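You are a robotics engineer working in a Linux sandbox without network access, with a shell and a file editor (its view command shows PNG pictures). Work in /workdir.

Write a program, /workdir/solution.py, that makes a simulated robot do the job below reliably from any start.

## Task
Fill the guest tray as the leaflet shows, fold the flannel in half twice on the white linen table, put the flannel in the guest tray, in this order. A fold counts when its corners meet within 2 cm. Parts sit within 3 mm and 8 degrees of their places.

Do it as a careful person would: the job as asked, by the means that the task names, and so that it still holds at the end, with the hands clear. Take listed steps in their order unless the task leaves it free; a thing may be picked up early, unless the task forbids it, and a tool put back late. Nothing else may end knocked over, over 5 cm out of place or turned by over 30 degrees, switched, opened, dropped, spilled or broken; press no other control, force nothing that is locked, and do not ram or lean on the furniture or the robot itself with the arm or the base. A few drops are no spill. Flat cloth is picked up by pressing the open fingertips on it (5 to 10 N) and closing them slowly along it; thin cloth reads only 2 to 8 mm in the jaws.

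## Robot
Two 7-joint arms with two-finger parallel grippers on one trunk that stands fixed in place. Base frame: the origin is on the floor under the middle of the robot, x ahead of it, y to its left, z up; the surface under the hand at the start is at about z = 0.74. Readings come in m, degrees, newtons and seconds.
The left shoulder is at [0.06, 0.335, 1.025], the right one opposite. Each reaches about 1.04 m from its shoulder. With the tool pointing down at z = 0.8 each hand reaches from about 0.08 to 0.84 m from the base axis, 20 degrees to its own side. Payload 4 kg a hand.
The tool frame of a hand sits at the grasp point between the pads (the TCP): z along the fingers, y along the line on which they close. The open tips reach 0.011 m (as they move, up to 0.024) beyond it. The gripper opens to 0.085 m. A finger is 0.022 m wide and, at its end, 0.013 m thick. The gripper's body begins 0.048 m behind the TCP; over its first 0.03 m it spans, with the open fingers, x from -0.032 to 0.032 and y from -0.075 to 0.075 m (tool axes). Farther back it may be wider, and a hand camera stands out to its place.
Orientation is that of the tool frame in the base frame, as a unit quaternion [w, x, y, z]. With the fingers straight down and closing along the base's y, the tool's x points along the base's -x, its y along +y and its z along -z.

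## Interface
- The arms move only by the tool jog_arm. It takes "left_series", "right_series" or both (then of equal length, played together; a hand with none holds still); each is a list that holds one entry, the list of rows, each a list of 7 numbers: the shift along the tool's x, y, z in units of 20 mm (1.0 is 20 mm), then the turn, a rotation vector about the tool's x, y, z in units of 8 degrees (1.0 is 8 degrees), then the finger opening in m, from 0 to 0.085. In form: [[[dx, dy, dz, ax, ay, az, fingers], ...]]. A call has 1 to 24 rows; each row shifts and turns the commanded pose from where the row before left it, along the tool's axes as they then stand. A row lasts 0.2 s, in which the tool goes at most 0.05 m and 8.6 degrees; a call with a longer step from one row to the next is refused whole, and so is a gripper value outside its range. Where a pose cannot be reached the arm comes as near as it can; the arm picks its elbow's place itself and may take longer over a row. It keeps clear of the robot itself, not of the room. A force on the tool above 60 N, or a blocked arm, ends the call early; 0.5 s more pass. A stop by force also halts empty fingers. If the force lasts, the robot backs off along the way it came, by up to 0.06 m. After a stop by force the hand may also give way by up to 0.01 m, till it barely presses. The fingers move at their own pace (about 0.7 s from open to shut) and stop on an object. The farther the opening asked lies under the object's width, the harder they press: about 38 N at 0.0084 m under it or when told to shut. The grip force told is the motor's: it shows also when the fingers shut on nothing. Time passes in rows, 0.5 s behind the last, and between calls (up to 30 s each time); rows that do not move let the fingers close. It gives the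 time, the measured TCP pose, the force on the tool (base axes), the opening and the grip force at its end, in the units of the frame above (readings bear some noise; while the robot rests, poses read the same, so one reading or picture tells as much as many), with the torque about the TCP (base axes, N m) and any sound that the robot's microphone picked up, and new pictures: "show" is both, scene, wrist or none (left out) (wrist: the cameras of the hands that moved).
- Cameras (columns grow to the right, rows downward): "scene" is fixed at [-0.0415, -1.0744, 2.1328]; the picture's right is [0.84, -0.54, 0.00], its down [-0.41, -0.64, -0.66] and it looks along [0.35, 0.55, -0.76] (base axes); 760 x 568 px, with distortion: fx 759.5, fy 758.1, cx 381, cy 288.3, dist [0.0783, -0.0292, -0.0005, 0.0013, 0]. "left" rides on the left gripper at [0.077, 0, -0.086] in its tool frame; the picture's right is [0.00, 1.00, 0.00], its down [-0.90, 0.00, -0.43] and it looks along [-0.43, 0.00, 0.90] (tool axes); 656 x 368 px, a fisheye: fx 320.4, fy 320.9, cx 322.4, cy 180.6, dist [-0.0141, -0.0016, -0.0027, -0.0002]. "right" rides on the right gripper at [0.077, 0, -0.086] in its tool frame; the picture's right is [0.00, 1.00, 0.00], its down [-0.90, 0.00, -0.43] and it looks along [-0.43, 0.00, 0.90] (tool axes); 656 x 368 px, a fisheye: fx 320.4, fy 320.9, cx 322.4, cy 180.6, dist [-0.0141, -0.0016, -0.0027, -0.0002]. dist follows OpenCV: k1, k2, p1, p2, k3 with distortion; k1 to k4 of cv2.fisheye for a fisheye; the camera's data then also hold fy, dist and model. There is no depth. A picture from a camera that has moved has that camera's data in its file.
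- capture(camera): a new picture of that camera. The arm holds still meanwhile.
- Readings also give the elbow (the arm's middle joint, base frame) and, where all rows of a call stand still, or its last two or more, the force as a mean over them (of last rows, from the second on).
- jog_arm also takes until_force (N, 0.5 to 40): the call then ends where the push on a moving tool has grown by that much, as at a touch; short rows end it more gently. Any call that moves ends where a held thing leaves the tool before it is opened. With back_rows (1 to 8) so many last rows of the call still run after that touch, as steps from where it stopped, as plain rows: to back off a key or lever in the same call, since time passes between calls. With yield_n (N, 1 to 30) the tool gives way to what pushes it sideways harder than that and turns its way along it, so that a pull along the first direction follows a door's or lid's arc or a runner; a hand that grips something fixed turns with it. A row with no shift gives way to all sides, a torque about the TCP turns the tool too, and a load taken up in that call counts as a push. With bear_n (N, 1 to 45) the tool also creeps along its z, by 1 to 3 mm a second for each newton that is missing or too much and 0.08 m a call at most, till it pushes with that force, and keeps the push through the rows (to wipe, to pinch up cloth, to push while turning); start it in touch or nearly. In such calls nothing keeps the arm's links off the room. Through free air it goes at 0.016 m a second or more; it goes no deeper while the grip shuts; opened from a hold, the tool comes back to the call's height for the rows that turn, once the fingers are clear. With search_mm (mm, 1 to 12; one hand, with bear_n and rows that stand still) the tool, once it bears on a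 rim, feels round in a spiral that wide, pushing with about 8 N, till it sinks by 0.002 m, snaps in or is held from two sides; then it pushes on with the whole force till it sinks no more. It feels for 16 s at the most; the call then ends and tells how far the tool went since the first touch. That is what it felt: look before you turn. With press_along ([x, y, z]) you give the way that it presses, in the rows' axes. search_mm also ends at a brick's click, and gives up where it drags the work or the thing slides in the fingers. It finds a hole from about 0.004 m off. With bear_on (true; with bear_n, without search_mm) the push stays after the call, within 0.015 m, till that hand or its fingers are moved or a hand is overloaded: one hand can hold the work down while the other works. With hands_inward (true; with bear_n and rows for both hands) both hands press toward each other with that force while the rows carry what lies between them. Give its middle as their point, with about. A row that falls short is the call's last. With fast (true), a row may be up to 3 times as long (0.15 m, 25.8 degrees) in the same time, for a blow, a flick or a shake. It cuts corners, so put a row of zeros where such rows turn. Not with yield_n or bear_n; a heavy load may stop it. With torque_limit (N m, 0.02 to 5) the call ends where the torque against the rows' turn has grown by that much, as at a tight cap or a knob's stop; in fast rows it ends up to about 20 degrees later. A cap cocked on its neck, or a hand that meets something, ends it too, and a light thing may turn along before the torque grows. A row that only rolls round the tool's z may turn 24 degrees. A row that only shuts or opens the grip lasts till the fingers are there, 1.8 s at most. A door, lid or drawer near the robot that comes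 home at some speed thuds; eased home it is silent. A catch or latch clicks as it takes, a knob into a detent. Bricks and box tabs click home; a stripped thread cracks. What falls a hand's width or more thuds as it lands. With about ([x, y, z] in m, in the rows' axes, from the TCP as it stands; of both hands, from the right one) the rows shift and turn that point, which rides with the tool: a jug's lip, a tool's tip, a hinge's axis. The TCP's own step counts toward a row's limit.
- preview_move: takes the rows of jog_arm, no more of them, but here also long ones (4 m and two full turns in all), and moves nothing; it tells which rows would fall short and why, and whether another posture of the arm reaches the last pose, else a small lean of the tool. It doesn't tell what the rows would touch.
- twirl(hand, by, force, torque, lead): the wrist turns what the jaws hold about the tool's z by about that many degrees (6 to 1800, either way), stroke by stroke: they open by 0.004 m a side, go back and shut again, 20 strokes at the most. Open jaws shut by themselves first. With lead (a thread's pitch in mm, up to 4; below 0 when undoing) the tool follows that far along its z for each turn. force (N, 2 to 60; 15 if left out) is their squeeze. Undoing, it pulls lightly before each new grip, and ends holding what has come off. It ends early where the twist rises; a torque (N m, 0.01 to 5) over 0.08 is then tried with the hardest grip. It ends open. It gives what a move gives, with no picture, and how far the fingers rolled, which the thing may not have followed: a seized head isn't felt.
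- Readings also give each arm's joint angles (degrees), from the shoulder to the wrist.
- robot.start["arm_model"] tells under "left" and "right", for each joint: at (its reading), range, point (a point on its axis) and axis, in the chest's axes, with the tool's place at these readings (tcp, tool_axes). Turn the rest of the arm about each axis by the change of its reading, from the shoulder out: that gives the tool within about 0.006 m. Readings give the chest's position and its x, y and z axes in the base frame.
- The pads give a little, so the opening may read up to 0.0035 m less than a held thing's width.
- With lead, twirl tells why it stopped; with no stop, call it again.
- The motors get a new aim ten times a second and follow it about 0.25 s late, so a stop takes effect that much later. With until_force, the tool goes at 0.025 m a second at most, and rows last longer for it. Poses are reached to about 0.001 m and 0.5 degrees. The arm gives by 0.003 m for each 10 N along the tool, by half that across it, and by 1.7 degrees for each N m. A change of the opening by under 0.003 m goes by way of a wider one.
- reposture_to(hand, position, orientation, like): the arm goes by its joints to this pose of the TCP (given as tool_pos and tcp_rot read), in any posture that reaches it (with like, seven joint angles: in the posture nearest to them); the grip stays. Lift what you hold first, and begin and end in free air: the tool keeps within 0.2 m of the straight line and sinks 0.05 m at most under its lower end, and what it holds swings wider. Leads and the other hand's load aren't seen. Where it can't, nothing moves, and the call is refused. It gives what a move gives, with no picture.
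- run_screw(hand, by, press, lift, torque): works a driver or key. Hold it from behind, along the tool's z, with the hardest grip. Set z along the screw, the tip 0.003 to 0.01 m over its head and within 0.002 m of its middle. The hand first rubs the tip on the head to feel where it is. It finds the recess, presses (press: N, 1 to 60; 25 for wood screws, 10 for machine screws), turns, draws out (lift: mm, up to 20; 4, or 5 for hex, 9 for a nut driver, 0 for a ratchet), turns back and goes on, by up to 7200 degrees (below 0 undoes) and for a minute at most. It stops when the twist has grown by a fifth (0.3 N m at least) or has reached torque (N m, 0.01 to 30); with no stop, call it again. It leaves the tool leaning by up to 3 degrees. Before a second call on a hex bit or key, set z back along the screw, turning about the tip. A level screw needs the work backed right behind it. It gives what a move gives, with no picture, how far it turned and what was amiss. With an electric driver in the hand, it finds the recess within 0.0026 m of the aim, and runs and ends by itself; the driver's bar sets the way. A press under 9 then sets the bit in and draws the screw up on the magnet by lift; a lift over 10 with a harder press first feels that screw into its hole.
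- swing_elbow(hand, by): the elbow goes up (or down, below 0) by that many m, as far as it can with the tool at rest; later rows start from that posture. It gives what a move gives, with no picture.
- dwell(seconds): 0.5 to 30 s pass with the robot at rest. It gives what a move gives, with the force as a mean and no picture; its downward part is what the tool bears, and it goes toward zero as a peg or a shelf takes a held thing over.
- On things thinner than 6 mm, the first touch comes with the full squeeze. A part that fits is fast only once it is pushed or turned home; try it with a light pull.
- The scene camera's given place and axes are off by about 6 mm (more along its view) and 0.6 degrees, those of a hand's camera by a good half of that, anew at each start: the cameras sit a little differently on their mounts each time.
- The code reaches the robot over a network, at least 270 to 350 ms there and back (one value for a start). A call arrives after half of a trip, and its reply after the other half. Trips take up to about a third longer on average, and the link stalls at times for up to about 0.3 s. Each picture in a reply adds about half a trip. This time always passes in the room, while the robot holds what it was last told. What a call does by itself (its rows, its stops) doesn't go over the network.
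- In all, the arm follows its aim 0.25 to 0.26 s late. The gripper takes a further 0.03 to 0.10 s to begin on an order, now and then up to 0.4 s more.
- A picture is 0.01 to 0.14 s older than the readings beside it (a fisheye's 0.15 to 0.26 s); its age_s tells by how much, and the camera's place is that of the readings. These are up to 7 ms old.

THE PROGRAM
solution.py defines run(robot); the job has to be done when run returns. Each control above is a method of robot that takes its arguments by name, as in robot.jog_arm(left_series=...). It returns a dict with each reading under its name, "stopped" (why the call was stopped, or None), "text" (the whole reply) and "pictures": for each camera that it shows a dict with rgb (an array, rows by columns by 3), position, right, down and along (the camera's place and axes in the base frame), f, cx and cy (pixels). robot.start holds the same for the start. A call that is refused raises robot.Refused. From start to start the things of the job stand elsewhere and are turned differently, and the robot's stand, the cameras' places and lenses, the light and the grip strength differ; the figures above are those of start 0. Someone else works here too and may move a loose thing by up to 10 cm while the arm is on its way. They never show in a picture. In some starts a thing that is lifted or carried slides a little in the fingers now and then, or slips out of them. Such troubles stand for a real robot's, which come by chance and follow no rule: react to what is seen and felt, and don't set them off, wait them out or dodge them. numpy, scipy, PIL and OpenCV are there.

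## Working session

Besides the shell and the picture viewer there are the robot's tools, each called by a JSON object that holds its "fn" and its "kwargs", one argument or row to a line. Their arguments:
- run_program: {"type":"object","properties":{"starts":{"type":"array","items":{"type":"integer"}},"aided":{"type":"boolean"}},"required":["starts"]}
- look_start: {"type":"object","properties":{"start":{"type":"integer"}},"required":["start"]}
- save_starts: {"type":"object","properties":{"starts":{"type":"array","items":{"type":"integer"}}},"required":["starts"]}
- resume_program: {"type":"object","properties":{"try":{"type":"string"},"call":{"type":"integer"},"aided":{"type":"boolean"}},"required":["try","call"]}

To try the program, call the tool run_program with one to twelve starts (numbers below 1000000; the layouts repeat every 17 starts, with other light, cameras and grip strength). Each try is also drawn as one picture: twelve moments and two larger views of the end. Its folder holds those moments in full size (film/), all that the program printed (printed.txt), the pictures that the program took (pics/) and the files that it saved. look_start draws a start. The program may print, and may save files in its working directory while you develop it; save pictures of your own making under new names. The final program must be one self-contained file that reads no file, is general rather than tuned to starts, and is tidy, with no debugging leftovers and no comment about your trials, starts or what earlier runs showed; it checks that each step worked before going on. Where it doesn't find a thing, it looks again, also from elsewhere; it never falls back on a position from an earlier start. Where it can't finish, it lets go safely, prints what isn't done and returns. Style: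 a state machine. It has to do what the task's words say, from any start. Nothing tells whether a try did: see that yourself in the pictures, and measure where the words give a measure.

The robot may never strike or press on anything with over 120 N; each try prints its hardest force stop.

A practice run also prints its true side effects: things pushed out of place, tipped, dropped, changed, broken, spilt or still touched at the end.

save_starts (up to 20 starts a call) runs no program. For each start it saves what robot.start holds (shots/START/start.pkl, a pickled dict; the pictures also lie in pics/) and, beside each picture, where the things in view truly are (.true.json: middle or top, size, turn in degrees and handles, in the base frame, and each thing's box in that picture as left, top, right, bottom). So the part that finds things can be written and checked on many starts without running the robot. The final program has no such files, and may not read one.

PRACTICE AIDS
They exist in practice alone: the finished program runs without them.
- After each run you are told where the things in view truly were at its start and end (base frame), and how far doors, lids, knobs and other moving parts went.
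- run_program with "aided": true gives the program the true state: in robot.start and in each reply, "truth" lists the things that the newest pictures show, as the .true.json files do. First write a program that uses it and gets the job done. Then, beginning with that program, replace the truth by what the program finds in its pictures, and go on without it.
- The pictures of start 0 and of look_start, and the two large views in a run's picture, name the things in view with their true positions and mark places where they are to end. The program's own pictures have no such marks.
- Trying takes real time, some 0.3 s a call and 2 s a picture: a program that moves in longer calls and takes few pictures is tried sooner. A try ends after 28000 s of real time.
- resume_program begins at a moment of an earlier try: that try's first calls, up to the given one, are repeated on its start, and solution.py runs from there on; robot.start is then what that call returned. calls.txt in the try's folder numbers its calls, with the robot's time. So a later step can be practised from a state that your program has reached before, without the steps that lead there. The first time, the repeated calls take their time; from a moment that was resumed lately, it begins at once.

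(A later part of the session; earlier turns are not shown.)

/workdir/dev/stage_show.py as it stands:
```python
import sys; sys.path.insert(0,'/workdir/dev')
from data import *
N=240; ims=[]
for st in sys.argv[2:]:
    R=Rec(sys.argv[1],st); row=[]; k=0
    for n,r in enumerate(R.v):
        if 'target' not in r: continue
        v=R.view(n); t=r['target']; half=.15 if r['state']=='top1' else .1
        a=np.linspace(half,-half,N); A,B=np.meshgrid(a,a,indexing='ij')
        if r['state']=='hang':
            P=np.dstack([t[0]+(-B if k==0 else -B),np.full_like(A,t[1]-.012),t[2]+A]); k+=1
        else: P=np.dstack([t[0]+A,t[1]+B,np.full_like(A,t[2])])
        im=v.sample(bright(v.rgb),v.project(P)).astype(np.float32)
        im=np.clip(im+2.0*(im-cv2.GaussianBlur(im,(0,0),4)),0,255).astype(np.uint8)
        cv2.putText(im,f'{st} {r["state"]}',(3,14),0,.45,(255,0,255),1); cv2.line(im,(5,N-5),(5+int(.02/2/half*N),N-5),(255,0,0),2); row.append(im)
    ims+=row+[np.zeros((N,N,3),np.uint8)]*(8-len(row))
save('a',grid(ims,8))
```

```bash
cd /workdir && wc -l dev/p*.py dev/x_*.py && python3 dev/stage_show.py 040 0 5 10 12 14
```

```text
Run 038: one-handed END fold shears the strip's layers (25 mm) - bad.
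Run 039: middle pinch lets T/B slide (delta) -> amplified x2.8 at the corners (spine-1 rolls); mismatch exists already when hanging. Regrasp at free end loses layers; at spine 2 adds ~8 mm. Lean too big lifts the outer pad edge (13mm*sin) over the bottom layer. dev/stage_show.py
  217 dev/p1_geometry.py
  246 dev/p2_plan.py
  137 dev/p3_view.py
  202 dev/p4_fit.py
   93 dev/p5_cloth.py
   99 dev/p6_scene.py
  125 dev/p7_motion.py
  408 dev/p8_job.py
    2 dev/x_cloth.py
   60 dev/x_log.py
   10 dev/x_resume.py
   25 dev/x_survey.py
   56 dev/x_try.py
 1680 total
```

```bash
cd /workdir && cat dev/p8_job.py
```

```text
# ---------------------------------------------------------------------------
# The job
# ---------------------------------------------------------------------------

State = Enum("State", "SURVEY CHOOSE PICK PLACE SEARCH ASSESS SPREAD FOLD_ONCE FOLD_AGAIN STOW INSPECT DONE")

# Where each hand looks first (place, facing, slant), and where else the right one can look for parts.
OVERVIEW = [{"right": ((0.62, -0.16), 90, 0), "left": ((0.62, 0.26), -90, 0)},
            {"right": ((0.62, -0.42), 90, -5), "left": ((0.56, 0.15), 0, 0)}]
LOOKOUTS = [((0.52, -0.42), 0, 0), ((0.5, -0.52), -80, 0), ((0.78, -0.35), 0, 15), ((0.58, -0.12), 10, 0)]
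RIM_ROUNDING = 0.0035         # a part that rests on the rim of its seat has sunk by less than this
HANGING = 0.21                # from this height of the fingertips the folded flannel hangs clear of everything
# Ways for drawing the flannel over a brink: the fingertips' distance from it, their height and the opening.
ONTO_TABLE = ((-0.03, 0.052, 0), (0.024, 0.037, 0), (0.094, 0.027, 0), (0.19, 0.022, 0),
              (0.192, 0.027, 0.03), (0.23, 0.032, 0.035), (0.23, 0.09, 0.035))
INTO_TRAY = ((-0.025, 0.125, 0), (0.01, 0.11, 0), (0.04, 0.085, 0), (0.065, 0.055, 0), (0.1, 0.04, 0), (0.132, 0.036, 0),
             (0.132, 0.036, 0.035), (0.142, 0.036, 0.05), (0.16, 0.052, 0.06), (0.16, 0.11, 0.06))
SQUEEZE = 0.009               # the fingers are told to close this much more than a part is wide


class Job:
    def __init__(self, robot):
        self.arms, self.scene = Arms(robot), Scene()
        self.part = self.carry = self.hold = self.source = None
        self.quad, self.folds = None, 0
        self.setbacks = Counter()

    def run(self, state=State.SURVEY):
        while state is not State.DONE:
            try:
                state = getattr(self, state.name.lower())()
            except Setback as setback:
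                state = self.recover(state, setback)

    def recover(self, state, setback):
        print(f"{state.name}: {setback}")
        self.setbacks[state] += 1
        if self.setbacks[state] > 3:
            return State.DONE
        if state is State.PLACE and self.holding():
            self.put_back()
        for hand in SIDE:
            if self.arms.tool(hand).p[2] < CRUISE - 0.02:
                self.arms.grip(hand, min(WIDE, self.arms.gap(hand) + 0.01))
                self.arms.follow({hand: [self.arms.tool(hand).raised(0.12)]})
        return State.SEARCH if state in (State.PICK, State.PLACE, State.CHOOSE, State.SEARCH) else State.DONE

    # Looking -----------------------------------------------------------------

    def look_from(self, goals):
        self.arms.travel(goals, opening=WIDE, look=True)
        return [self.arms.view(hand) for hand in goals]

    def overlook(self, outlooks):
        return self.look_from({hand: gaze(on_table(xy), facing, 0.44, slant)
                               for hand, (xy, facing, slant) in outlooks.items()})

    def park(self, hand):
        if np.linalg.norm(self.arms.tool(hand).p - PARK[hand].p) > 0.02:
            self.arms.travel({hand: PARK[hand]})

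    def tray_views(self, hand):
        """Close views of the tray from different sides and at different slants."""
        target = self.scene.tray((0.02, 0.0, 0.02))
        radial = azimuth(target - shoulder(hand))
        views = []
        for turn, slant in ((-70, -20), (0, 20), (70, -20)):
            options = {(t, s): gaze(target, radial + (turn + t) * SIDE[hand], 0.28, slant + s)
                       for t in (-20, 0, 20) for s in (0, 10, 20, 30)}
            best = min(options, key=lambda key: strain(hand, options[key]) + abs(key[0]) / 100 + key[1] / 30)
            views += self.look_from({hand: options[best]})
        return views

    def survey(self):
        arms, scene = self.arms, self.scene
        views = [view for outlooks in OVERVIEW for view in self.overlook(outlooks)]
        scene.find_tray(views)
        views += self.overlook({"right": LOOKOUTS[0]})
        views += self.tray_views("left")
        self.park("left")
        views += self.tray_views("right")
        scene.edge = find_table_edge(views)
        for hand in SIDE:
            own = [view for view in views if view.camera is arms.cameras[hand]]
            match = fit(own, TRAY_EDGES, scene.tray, TURNING + [0, 0, 0.0005, 0, 0, 0], (20, 14, 8, 5, 3, 2, 2),
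                        calibrate=True)
            if match.share < 0.7 or scene.edge is None:
                raise Setback("the pictures of the tray do not agree")
        scene.move_tray(match.pose)
        scene.find_flannel(views[:4])
        views = own
        for part in scene.parts.values():
            scene.find_part(views[:4], part)
        return State.CHOOSE if all(part.pose for part in scene.parts.values()) else State.SEARCH

    def search(self):
        """Looks over the table till every part is found again."""
        scene = self.scene
        self.park("left")
        views, loose = [], [part for part in scene.parts.values() if part.name not in scene.seated]
        for outlook in [outlooks["right"] for outlooks in OVERVIEW] + LOOKOUTS:
            views += self.overlook({"right": outlook})
            for part in loose[:]:
                if not (part.pose and scene.check_part(views, part)) and len(views) > 1:
                    scene.find_part(views, part)
                    if part.pose:
                        loose.remove(part)
                elif part.pose and len(views) > 1:
                    loose.remove(part)
            if not loose:
                return State.CHOOSE
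        raise Setback("not found: " + ", ".join(part.name for part in loose))

    # Filling the tray --------------------------------------------------------

    def best_carry(self, part, source, goals, clutter, hands):
        carries = [plan_carry(hand, part, source, goals, clutter) for hand in hands]
        return min(filter(None, carries), key=lambda carry: carry.price, default=None)

    def choose(self):
        """Plans the next part's way to its seat, by a stop in the empty compartment if need be."""
        scene = self.scene
        waiting = next(filter(None, ([p for p in step if p.name not in scene.seated] for step in scene.steps)), None)
        if not waiting:
            return State.ASSESS
        self.part = part = max(waiting, key=lambda p: (scene.over_tray(p.pose.p),
                                                       np.linalg.norm(scene.tray(p.seat) - shoulder("right"))))
        clutter, seats = scene.clutter(part), scene.seats(part)
        in_tray = scene.over_tray(part.pose.p)
        self.carry = self.best_carry(part, part.pose, seats, clutter, SIDE if in_tray else ["right"])
        if not in_tray and (self.carry is None or self.carry.price > 3):
            stops = [scene.tray * Pose(COMPARTMENT, rot("z", yaw)) for yaw in ((90, -90) if part.oblong else (0,))]
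            first = plan_carry("right", part, part.pose, stops, clutter)
            second = first and self.best_carry(part, first.seat, seats, clutter, SIDE)
            if second and (self.carry is None or max(first.price, second.price) + 1 < self.carry.price):
                self.carry = first
        if self.carry is None:
            raise Setback("no way to take it")
        return State.PICK

    def pick(self):
        arms, scene, part, carry = self.arms, self.scene, self.part, self.carry
        hand, width, planned = carry.hand, carry.grip.width, part.pose
        self.park(OTHER[hand])
        views = self.look_from({hand: aloft(carry.pick, planned)})
        if not scene.check_part(views, part):
            raise Setback(f"the {part.name} is not where it was")
        if np.linalg.norm(part.pose.p - planned.p) > 0.006 or part.pose.angle_to(planned) > 5:
            return State.CHOOSE
        self.hold, self.source = carry.pick.inverse() * planned, part.pose
        tool = part.pose * self.hold.inverse()
        arms.move({hand: [(aloft(tool, part.pose), min(WIDE, width + PICK_PLAY))]})
        if arms.touch(hand, tool):
            raise Setback(f"the fingers met something on the way to the {part.name}")
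        arms.move({hand: [tool]})
        arms.grip(hand, max(0.0, width - SQUEEZE))
        if not self.holding():
            raise Setback(f"the fingers did not close on the {part.name}")
        arms.move({hand: [aloft(tool, part.pose)]})
        return State.PLACE

    def holding(self):
        width = self.carry.grip.width
        return max(0.001, width - 0.005) < self.arms.gap(self.carry.hand) < width + 0.004

    def place(self):
        arms, scene, part, carry = self.arms, self.scene, self.part, self.carry
        hand, seat = carry.hand, scene.tray.inverse() * carry.seat
        final = np.linalg.norm(seat.p - part.seat) < 0.01
        part.pose = None
        arms.travel({hand: aloft(carry.place, carry.seat)}, look=True)
        if not self.holding():
            raise Setback(f"the {part.name} has left the fingers")
        view = arms.view(hand)
        scene.check_tray([view], [(view.tool * self.hold)(cloud) for cloud in part.bodies])
        seat = scene.tray * seat
        if final and not part.drop:
            self.insert(seat)
        else:
            self.set_down(seat, part.drop * final)
        self.release(seat)
        view = arms.view(hand)
        scene.check_tray([view])
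        if not scene.check_part([view], part):
            raise Setback(f"the {part.name} is not where it was put")
        if final:
            scene.seated.add(part.name)
        return State.CHOOSE

    def set_down(self, pose, drop=0.0):
        """Lowers the held part till it stands at `pose`, or hangs `drop` over it."""
        hand, tool = self.carry.hand, pose * self.hold.inverse()
        if self.arms.touch(hand, tool.raised(0.012)):
            raise Setback(f"something is in the way of the {self.part.name}")
        self.arms.touch(hand, tool.raised(drop or -0.003), step=0.003)

    def insert(self, seat):
        """Sets the held part into its seat; where it lands on the rim, the torque tells which way to shift."""
        arms, hand, depth, tool = self.arms, self.carry.hand, self.part.depth, seat * self.hold.inverse()
        if arms.touch(hand, tool.raised(depth + 0.008)):
            raise Setback(f"something is in the way of the {self.part.name}")
        for _ in range(6):
            arms.move({hand: [tool.raised(depth + 0.007)]}, still=1)
            idle = arms.wrench(hand)
            arms.bear(hand, 7, depth + 0.007)
            now = arms.tool(hand)
            if now.p[2] - tool.p[2] < depth - RIM_ROUNDING:
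                return
            force, torque = arms.wrench(hand) - idle
            torque -= np.cross((now * self.hold).p - now.p, force)
            arms.move({hand: [now.raised(0.008)]})
            tool = tool.shifted(0.0015 * unit(np.cross(torque, UP)))
        raise Setback(f"the {self.part.name} does not go in")

    def release(self, pose):
        """Lets go of the part, which stands at `pose`, and looks down at it."""
        arms, hand = self.arms, self.carry.hand
        tool = arms.tool(hand)
        arms.move({hand: [tool.raised(0.002), (tool.raised(0.002), self.carry.grip.width + PLACE_PLAY)]}, still=2)
        self.part.pose = pose
        arms.move({hand: [tool.raised(0.04), aloft(tool, pose)]}, step=0.02)
        arms.grip(hand, WIDE, look=True)

    def put_back(self):
        """Returns the held part to where it was taken from."""
        self.arms.travel({self.carry.hand: aloft(self.source * self.hold.inverse(), self.source)})
        self.set_down(self.source)
        self.release(self.source)

    # Folding the flannel -----------------------------------------------------

    def see_flannel(self):
        """Looks at the flannel from both sides, and again if it lay off the middle of the pictures."""
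        scene = self.scene
        for _ in range(3):
            target, goals = on_table(scene.flannel.mean(0)), {}
            for hand, side in SIDE.items():
                options = {(turn, slant): gaze(target - 0.03 * heading((turn - 90) * side), (turn - 90) * side, 0.4, slant)
                           for turn in (0, 15, 30, 45) for slant in (20, 30, 40)}
                goals[hand] = options[min(options, key=lambda key: strain(hand, options[key]) + sum(key) / 40)]
            views = self.look_from(goals)
            if not scene.find_flannel(views, LAYER * 2 ** self.folds):
                raise Setback("the flannel is not where it was")
            if np.linalg.norm(scene.flannel.mean(0) - target[:2]) < 0.05:
                break
        return views

    def assess(self):
        self.see_flannel()
        self.quad = quad = Quad(self.scene.flannel)
        print("quad", self.folds, quad.centre.round(3), quad.sides.round(3), "yaw %.1f blunt %.3f ragged %.3f" % (quad.yaw, quad.bluntness, quad.raggedness))
        if self.folds == 0:
            flat = np.all(np.abs(quad.sides - FLANNEL + 0.004) < 0.011) and quad.raggedness < 0.012
            return State.FOLD_ONCE if flat else State.SPREAD
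        return State.FOLD_AGAIN if self.folds == 1 else State.STOW

    def pinch(self, hand, tool, opening, force, drift=np.zeros(3)):
        """Presses the open fingertips on the flannel and closes them slowly, while the hand drifts."""
        arms = self.arms
        arms.touch(hand, tool.raised(-0.015), 2.5)
        tool, steps = arms.tool(hand), np.linspace(0, 1, int(opening / 0.004) + 1)
        arms.move({hand: [(tool, opening)] + [(tool.shifted(step * drift), opening * (1 - step)) for step in steps]},
                  still=3, bear_n=force, press_along=(-tool.R[2]).tolist())
        if arms.gap(hand) < 0.0012:
            raise Setback("the fingers did not catch the flannel")

    def pinch_hem(self, corners):
        """Takes a hem by its corners, one in each hand."""
        arms, clutter = self.arms, self.scene.clutter()
        across = unit(corners["left"] - corners["right"])
        inward = -leftward(across)
        tools = {hand: hem_tool(hand, hem_spot(self.scene.flannel, corner, -SIDE[hand] * across, inward), 0.0,
                                azimuth(inward), clutter, [4])[0] for hand, corner in corners.items()}
        arms.travel({hand: tool.raised(0.06) for hand, tool in tools.items()}, opening=2 * BITE)
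        arms.move({hand: [tool.raised(0.025)] for hand, tool in tools.items()})
        for hand, tool in tools.items():
            self.pinch(hand, tool, 2 * BITE, 7, BITE * np.r_[inward, 0])

    def carry_hem(self, way, inward=0.0, **options):
        """Moves the held hem along waypoints: its middle, height, width and perhaps the opening."""
        clutter, across = self.scene.clutter(), heading(inward + 90)[:2]
        self.arms.move({hand: [(hem_tool(hand, middle + side * width / 2 * across, height, inward, clutter)[0],
                                *(opening or [0.0])) for middle, height, width, *opening in way]
                        for hand, side in SIDE.items()}, **options)

    def drop_hem(self, middle, height, width, inward=0.0):
        """Opens the fingers a little and lets them go on, so that the hem rolls out flat."""
        ahead = heading(inward)[:2]
        self.carry_hem([(middle, height, width, 0.016)], inward, still=1)
        self.carry_hem([(middle + on * ahead, height + up, width, 0.03) for on, up in
                        ((0.007, 0), (0.045, 0.006), (0.045, 0.05))], inward, step=0.01)

    def held_hem(self):
        """The middle and the width of the held hem."""
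        right, left = (self.arms.tool(hand)((0, 0, tip_reach(0.0)))[:2] for hand in ("right", "left"))
        return (right + left) / 2, np.linalg.norm(left - right)

    def work_site(self):
        """The y at which to spread the flannel: beside the tray, where both hands get to most easily."""
        scene, clutter = self.scene, self.scene.clutter()
        tray = scene.tray(TRAY_BODY)
        beside = tray[tray[:, 0] < scene.edge + 0.38, 1]

        def price(y):
            return sum(hem_tool(hand, (scene.edge + x, y + side * (FLANNEL / 2 - HEM_INSET)), 0.015, 0, clutter)[1]
                       for hand, side in SIDE.items() for x in (0.05, 0.2, 0.34))

        return min((limit + side * (FLANNEL / 2 + gap) for limit, side in ((beside.max(), 1), (beside.min(), -1))
                    for gap in (0.05, 0.07, 0.09)), key=price)

    def spread(self):
        """Lifts the flannel by a hem, hangs it in front of the table and draws it over the edge."""
        arms, edge, site = self.arms, self.scene.edge, self.work_site()
        self.folds = 0
        corners = nearest_hem(self.scene.flannel)
        self.pinch_hem(corners)
        middle, width = self.held_hem()
        inward = azimuth(leftward(corners["right"] - corners["left"]))
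        self.carry_hem([(middle, 0.03, width), (middle - [0.02, 0], 0.1, width)], inward, step=0.02)
        high, low = np.array([edge + 0.03, middle[1]]), np.array([edge - 0.035, site])
        self.carry_hem([((middle + high) / 2, 0.22, width), (high, 0.36, width), (low + [0.03, 0], 0.36, width),
                        (low, 0.3, width)], step=0.03)
        wide = FLANNEL - 2 * HEM_INSET + 0.006
        arms.follow({hand: [arms.tool(hand).shifted((0, side * (wide - width) / 2, 0))] for hand, side in SIDE.items()},
                    step=0.003, until_force=2)
        width = self.held_hem()[1] - 0.006
        self.carry_hem([(low + [x, 0], height, width) for x, height in
                        ((0, 0.065), (0.055, 0.034), (0.2, 0.024), (0.335, 0.016))], step=0.025)
        self.drop_hem(low + [0.335, 0], 0.016, width)
        self.scene.flannel = np.array([low + [0.2, 0]])
        return State.ASSESS

    def fold_once(self):
        """Lays the near hem onto the far one."""
        near_left, near_right, far_right, far_left = self.quad.corners
        self.pinch_hem({"left": near_left, "right": near_right})
        near, far = (near_left + near_right) / 2, (far_left + far_right) / 2
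        width, inward = self.held_hem()[1], azimuth(leftward(far_right - far_left))
        self.carry_hem([(near + share * (far - near), height, width) for share, height in
                        ((0.114, 0.034), (0.26, 0.074), (0.49, 0.089), (0.74, 0.074), (0.88, 0.039))], inward, step=0.02)
        end = far - 0.002 * heading(inward)[:2]
        self.carry_hem([(end, 0.016, width)], inward, step=0.01)
        self.drop_hem(end, 0.016, width, inward)
        self.folds = 1
        return State.ASSESS

    def pinch_alone(self, hand, tool, opening, drift=np.zeros(3)):
        """Pinches up all layers with one hand, and lifts the flannel till it hangs free."""
        arms = self.arms
        self.park(OTHER[hand])
        arms.travel({hand: tool.raised(0.08)}, opening=opening)
        arms.move({hand: [tool.raised(0.035)]})
        self.pinch(hand, tool, opening, 9, drift)
        arms.move({hand: [tool.shifted(drift).raised(0.05), tool.shifted(drift).raised(HANGING)]}, step=0.02)

    def draw_down(self, hand, way):
        """Takes the hanging flannel to the start of a way, and draws it along that."""
        arms = self.arms
        arms.move({hand: arms.way_to(hand, way[0][0], arms.tool(hand).p[2])}, step=0.025, still=3)
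        arms.move({hand: way[1:]}, step=0.012)

    def fold_again(self):
        """Lifts the strip by its middle, so that its halves hang together, and draws it over the table's edge."""
        quad, brink = self.quad, np.array([self.scene.edge, self.quad.centre[1]])
        hand = "left" if quad.centre[1] > 0 else "right"
        way, _ = trailing_way(hand, brink, 0, 90 * SIDE[hand], 0, ONTO_TABLE, self.scene.clutter())
        self.pinch_alone(hand, tips_at(quad.centre, 0.0, pointing(quad.yaw)), 0.06)
        self.draw_down(hand, way)
        self.scene.flannel, self.folds = np.array([brink + [0.12, 0]]), 2
        return State.ASSESS

    def plan_stow(self):
        """The cheapest hand, pose at the flannel's back and way into the tray."""
        scene, quad, clutter = self.scene, self.quad, self.scene.clutter()
        spot = quad.corners[2:].mean(0) - 0.01 * heading(quad.yaw)[:2]
        options = []
        for hand, tilt in product(SIDE, (0, 10, 20, 30)):
            picks = [cheapest(hand, [(leaning(spot, 0.0, quad.yaw, 9, facing, tilt), tilt / 20)], clutter, 0.07)
                     for facing in (90, -90)]
            ways = [trailing_way(hand, scene.tray(COMPARTMENT - [0, side * WALL, 0])[:2], scene.tray.yaw + 90 * side,
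                                 facing, tilt, INTO_TRAY, clutter) for side, facing in product((1, -1), (90, -90))]
            for (pick, pick_price), (way, way_price) in product(picks, ways):
                passage = sweep(hand, pick.raised(HANGING), way[0][0].raised(HANGING - INTO_TRAY[0][1]))
                price = pick_price + way_price + max(strain(hand, tool) for tool in passage) + len(passage) / 10
                options.append((price, hand, pick, way))
        return min(options, key=lambda option: option[0])

    def stow(self):
        """Lifts the folded flannel by its back and draws it over the tray's wall into the compartment."""
        price, hand, pick, way = self.plan_stow()
        print("stow", hand, round(price, 2))
        self.pinch_alone(hand, pick, 0.07, -0.035 * heading(self.quad.yaw))
        self.draw_down(hand, way)
        self.hand = hand
        return State.INSPECT

    def inspect(self):
        target = self.scene.tray(COMPARTMENT)
        hand = self.hand
        for turn, slant in ((0, 10), (50, 25), (-50, 25)):
            self.look_from({hand: gaze(target, azimuth(target - shoulder(hand)) + turn, 0.24, slant)})
        return State.DONE


def run(robot):
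    Job(robot).run()
```

View /workdir/tmp/a.png

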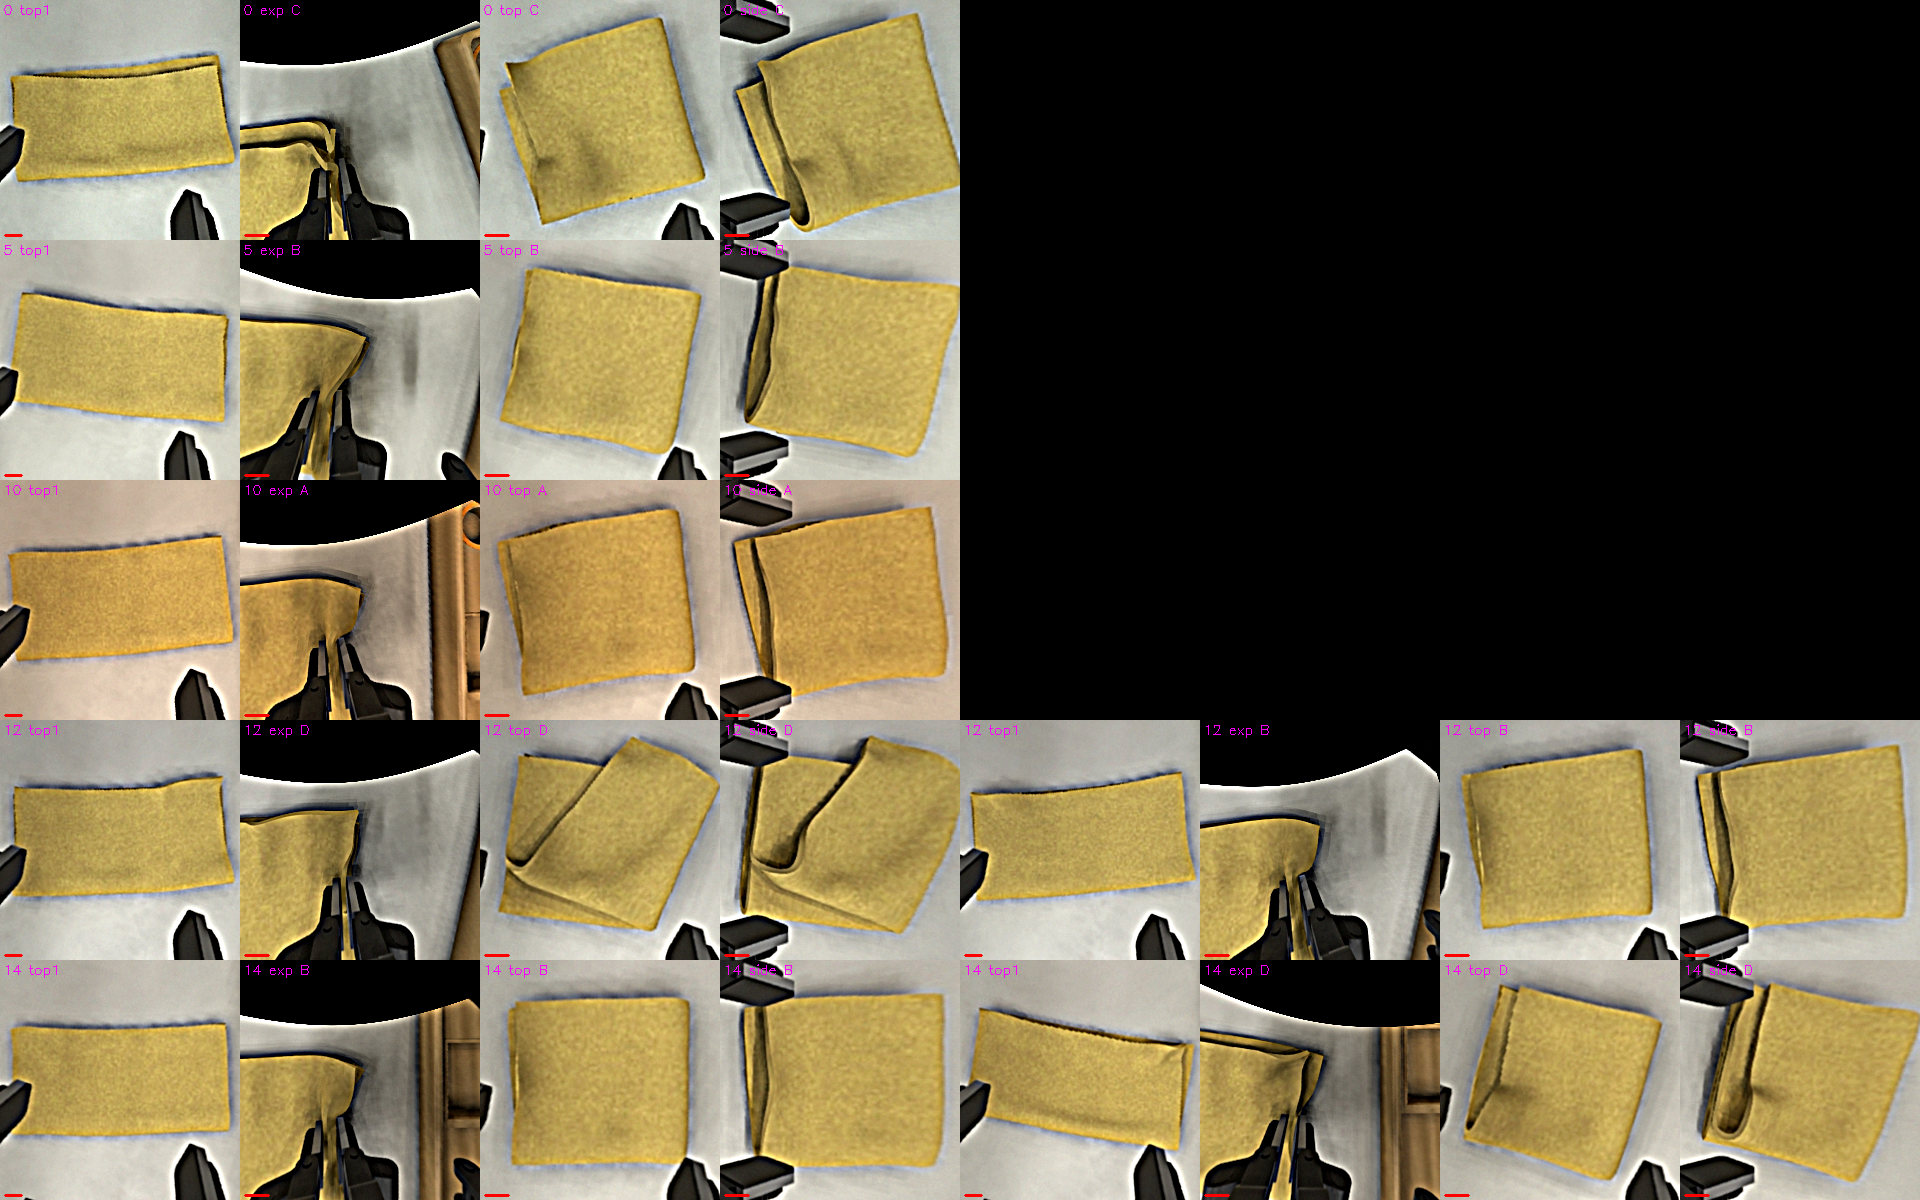

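```bash
cd /workdir && cat dev/x_try.py dev/stage_show.py dev/x_log.py dev/x_cloth.py dev/x_resume.py dev/build.sh
```

```text
def counter():
    n = int(open('/workdir/tmp/variant.txt').read()); open('/workdir/tmp/variant.txt', 'w').write(str(n + 1)); return n
def peek(job, hand, target, facing, slant, d, tag):
    CUR['state'] = tag
    try: job.look_from({hand: gaze(target, facing, d, slant)}); REC[-1]['target'] = target
    except Setback as e: print(tag, e)
    CUR['state'] = 'x'
def top(job, tag):
    CUR['state'] = 'assess'; job.see_flannel(); job.quad = Quad(job.scene.flannel); job.park('right')
    peek(job, 'left', on_table(job.quad.centre, .012), -20, 0, .24, tag)
def end_fold(job, hand, start, far, op, bite, lean0, lean1, tag):
    arms = job.arms; az = azimuth(far - start); ahead = heading(az); h = .022
    facing = min((90, -90), key=lambda f: strain(hand, leaning(start, 0, az, 0, f, 0)))
    at = lambda xy, z, l=0: leaning(xy, z, az, l, facing, 0)
    spot = start + (bite - op / 2) * ahead[:2]; tool = at(spot, 0, -lean0)
    job.park(OTHER[hand]); arms.travel({hand: tool.raised(0.06)}, opening=op); arms.move({hand: [tool.raised(0.03)]})
    arms.touch(hand, tool.raised(-.02), 2.5); z = arms.tool(hand)((0, 0, tip_reach(0)))[2] - TABLE; tool = arms.tool(hand)
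    steps = np.linspace(0, 1, int(op / .004) + 1)
    arms.move({hand: [(tool, op)] + [(at(spot + s * op / 2 * ahead[:2], z, -(lean0 + (lean1 - lean0) * s * s)), op * (1 - s)) for s in steps]}, still=3, bear_n=8, press_along=(-tool.R[2]).tolist())
    g = arms.gap(hand); CUR['state'] = 'exp ' + tag; snap(job, hand); REC[-1]['target'] = on_table(spot + .045 * heading(az + facing)[:2], .012)
    arms.move({hand: [at(start + s * (far - start), z) for s, z in ((0.04 + bite / .267, 0.036), (0.29, 0.074), (0.5, 0.089), (0.75, 0.076), (0.9, 0.044))]}, step=.02)
    end = far + (bite - .02) * ahead[:2]
    arms.move({hand: [at(end, h)]}, step=.01); print(tag, 'gap', g, arms.gap(hand))
    arms.follow({hand: [(at(end, h), .024)]}, still=1)
    arms.follow({hand: [(at(end + on * ahead[:2], h + up), .036) for on, up in ((.007, 0), (.045, .006), (.045, .05))]}, step=.01)
def reset(job):
    """top layer at the far side of the quarter, both hands; then as spread"""
    arms, edge, site, q = job.arms, job.scene.edge, job.work_site(), job.quad
    nl, nr, fr, fl = q.corners; ahead = heading(q.yaw); across = unit(fl - fr)
    tools = {h: leaning(c - SIDE[h] * .022 * across - .036 * ahead[:2], 0, q.yaw, 0, -90 * SIDE[h], 35) for h, c in (('left', fl), ('right', fr))}
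    arms.travel({h: t.raised(.06) for h, t in tools.items()}, opening=.03); arms.move({h: [t.raised(.035)] for h, t in tools.items()})
    for h, t in tools.items(): job.pinch(h, t, .03, 6)
    print('reset gaps', [arms.gap(h) for h in SIDE])
    middle, width = job.held_hem()
    def carry(way, **k): arms.follow({h: [(leaning(m + [0, s * width / 2], z, 0, 0, -90 * s, 35), *(o or [0.])) for m, z, *o in way] for h, s in SIDE.items()}, **k)
    low = np.array([edge - .035, site - .06])
    carry([(middle, .05), (middle - [.03, 0], .2), (low + [.06, 0], .36), (low, .3)], step=.03)
    carry([(low + [x, 0], z) for x, z in ((0, .065), (.055, .034), (.2, .024), (.335, .02))], step=.025)
    carry([(low + [.335, 0], .02, .016)], still=1); carry([(low + [.335 + on, 0], .02 + up, .03) for on, up in ((.007, 0), (.045, .006), (.045, .05))], step=.01)
    job.scene.flannel = np.array([low + [.2, .05]]); job.folds = 0
VARIANTS = dict(A=(.06, .035, 4, 4, .5), B=(.06, .035, 4, 12, .5), C=(.06, .035, 4, 4, .68), D=(.04, .02, 4, 8, .5))
def dev_run(job):
    arms = job.arms; scene = job.scene; first = counter()
    job.survey()
    for k in range(2):
        for _ in range(4):
            if job.assess() is not State.SPREAD: break
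            job.spread()
        else: return
        job.fold_once(); job.assess(); nl, nr, fr, fl = job.quad.corners
        peek(job, 'left', on_table(job.quad.centre, .006), -20, 0, .3, 'top1')
        name = 'ABCD'[(first + 2 * k + k * (first // 4)) % 4]; op, bite, l0, l1, lat = VARIANTS[name]
        end_fold(job, 'left', nr + lat * (fr - nr), nl + lat * (fl - nl), op, bite, l0, l1, name)
        scene.flannel = np.array([(nl + fl) / 2 * .75 + (nr + fr) / 2 * .25]); job.folds = 2
        top(job, 'top ' + name); peek(job, 'left', on_table(job.quad.centre, .008), -90, 35, .22, 'side ' + name)
        if k == 0: reset(job)
import sys; sys.path.insert(0,'/workdir/dev')
from data import *
N=240; ims=[]
for st in sys.argv[2:]:
    R=Rec(sys.argv[1],st); row=[]; k=0
    for n,r in enumerate(R.v):
        if 'target' not in r: continue
        v=R.view(n); t=r['target']; half=.15 if r['state']=='top1' else .1
        a=np.linspace(half,-half,N); A,B=np.meshgrid(a,a,indexing='ij')
        if r['state']=='hang':
            P=np.dstack([t[0]+(-B if k==0 else -B),np.full_like(A,t[1]-.012),t[2]+A]); k+=1
        else: P=np.dstack([t[0]+A,t[1]+B,np.full_like(A,t[2])])
        im=v.sample(bright(v.rgb),v.project(P)).astype(np.float32)
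        im=np.clip(im+2.0*(im-cv2.GaussianBlur(im,(0,0),4)),0,255).astype(np.uint8)
        cv2.putText(im,f'{st} {r["state"]}',(3,14),0,.45,(255,0,255),1); cv2.line(im,(5,N-5),(5+int(.02/2/half*N),N-5),(255,0,0),2); row.append(im)
    ims+=row+[np.zeros((N,N,3),np.uint8)]*(8-len(row))
save('a',grid(ims,8))


# ---- development logging (not part of the final program) ----
import pickle, sys, time, traceback
LOG = open('log.txt', 'w'); REC = []; CUR = {}
def L(*a):
    print('%6.1f' % CUR['job'].arms.reply['t'], *a, file=LOG, flush=True)
def ps(P): return None if P is None else (P.p, P.R)
def mm(v): return '[' + ' '.join('%.1f' % (x * 1e3) for x in v) + ']'
def dg(R): return '[' + ' '.join('%.1f' % x for x in np.degrees(Rotation.from_matrix(R).as_rotvec())) + ']'
_view = Arms.view
def view(self, hand):
    v = _view(self, hand); j = CUR['job']; v.n = len(REC)
    REC.append(dict(hand=hand, pic={k: x for k, x in self.reply['pictures'][hand].items()}, p=v.tool.p, R=v.tool.R, gap=v.opening, t=self.reply['t'],
                    tag=sys._getframe(1).f_code.co_name + '<' + sys._getframe(2).f_code.co_name, state=CUR.get('state'), part=j.part and j.part.name, hold=ps(j.hold), tray=ps(j.scene.tray),
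                    poses={n: ps(p.pose) for n, p in j.scene.parts.items()}, truth=self.reply.get('truth'), flannel=j.scene.flannel, folds=j.folds, call=CUR['calls']))
    L('view', v.n, hand, 'call', CUR['calls']); return v
Arms.view = view
_call = Arms.call
def call(self, control, **k):
    _call(self, control, **k); CUR['calls'] += 1; reply = self.reply; hands = [h for h in SIDE if h + '_series' in k or k.get('hand') == h]
    if control != 'jog_arm': L('  ' + control)
    if reply['stopped'] or any(np.linalg.norm(reply[h + '_contact_force']) > 2.5 for h in hands) or 'short' in reply['text']:
        L('  call', CUR['calls'], (reply['stopped'] or '').split('hand): ')[-1][:28], *['%s %s F%s T%s gap %.1f' % (h[0], mm(self.tool(h).p), list(map(float, reply[h + '_contact_force'])), list(map(float, reply[h + '_wrist_torque'])), self.gap(h) * 1e3) for h in hands])
    TEXT.write('--- %d\n%s\n' % (CUR['calls'], reply['text']))
TEXT = open('texts.txt', 'w'); Arms.call = call
_fit = fit
def fit(views, edges, pose, play, *a, **k):
    m = _fit(views, edges, pose, play, *a, **k); who = sys._getframe(1).f_code.co_name
    if who == 'confirm': who = sys._getframe(2).f_code.co_name
    if who not in ('find_part', '<listcomp>'):
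        fr = k.get('frame') or Pose(pose.p)
        d = fr.inverse() * m.pose * pose.inverse() * fr
        name = 'tray' if edges is TRAY_EDGES else next((n for n, p in CUR['job'].scene.parts.items() if p.edges is edges), '?')
        L('  fit', who, name, [getattr(v, 'n', None) for v in views], 'share %.2f n %d' % (m.share, m.count), 'd', mm(d.p), dg(d.R))
    return m
def traced(name):
    f = getattr(Job, name)
    def g(self, *a):
        CUR['state'] = name; L(name.upper(), 'call', CUR['calls'])
        try: r = f(self, *a)
        except Setback as e:
            L('SETBACK', e); raise
        if name == 'choose' and r is State.PICK:
            c = self.carry; L('  plan', self.part.name, c.hand, 'price %.1f tilt %.0f' % (c.price, 180 - c.pick.lean), 'w', c.grip.width, c.grip.xy, 'facing %.0f>%.0f' % (facing_of(c.pick), facing_of(c.place)), 'from', mm(self.part.pose.p), 'to', mm(c.seat.p))
        return r
    setattr(Job, name, g)
for s in State:
    if hasattr(Job, s.name.lower()): traced(s.name.lower())
_pinch = Job.pinch
def pinch(self, hand, *a, **k):
    try: _pinch(self, hand, *a, **k)
    finally: L('  pinch', hand, 'gap %.1f' % (self.arms.gap(hand) * 1e3), 'tip', mm(self.arms.tool(hand)((0, 0, .024))))
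Job.pinch = pinch
def run(robot):
    j = CUR['job'] = Job(robot); CUR['calls'] = 0
    try: globals().get('dev_run', Job.run)(j)
    finally:
        for r in REC: r['pic']['rgb'] = cv2.imencode('.png', np.asarray(r['pic']['rgb']))[1]
        pickle.dump(dict(views=REC, cams={h: (c.mount, c.white) for h, c in j.arms.cameras.items()}, tray=ps(j.scene.tray), edge=j.scene.edge), open('rec.pkl', 'wb'))
def dev_run(job):
    job.survey(); job.run(State.ASSESS)
def restore(job, run, call):
    d = pickle.load(open(f'/workdir/runs/{run}/rec.pkl', 'rb')); r = [r for r in d['views'] if r['call'] <= call][-1]
    for h in SIDE: job.arms.cameras[h].mount, job.arms.cameras[h].white = d['cams'][h]
    S = job.scene; S.edge = d['edge']; S.tray = Pose(*r['tray']); S.flannel = r.get('flannel'); job.folds = r.get('folds', 0)
    for k, p in r['poses'].items():
        S.parts[k].pose = p and Pose(*p)
        if p and np.linalg.norm(p[0] - S.tray(S.parts[k].seat)) < 0.005: S.seated.add(k)
def snap(job, *hands):
    job.arms.follow({h: [job.arms.tool(h)] for h in hands}, look=True)
    return [job.arms.view(h) for h in hands]
cd /workdir && cat dev/p[1-9]_*.py > dev/sol.py && cat dev/sol.py $1 > solution.py
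```

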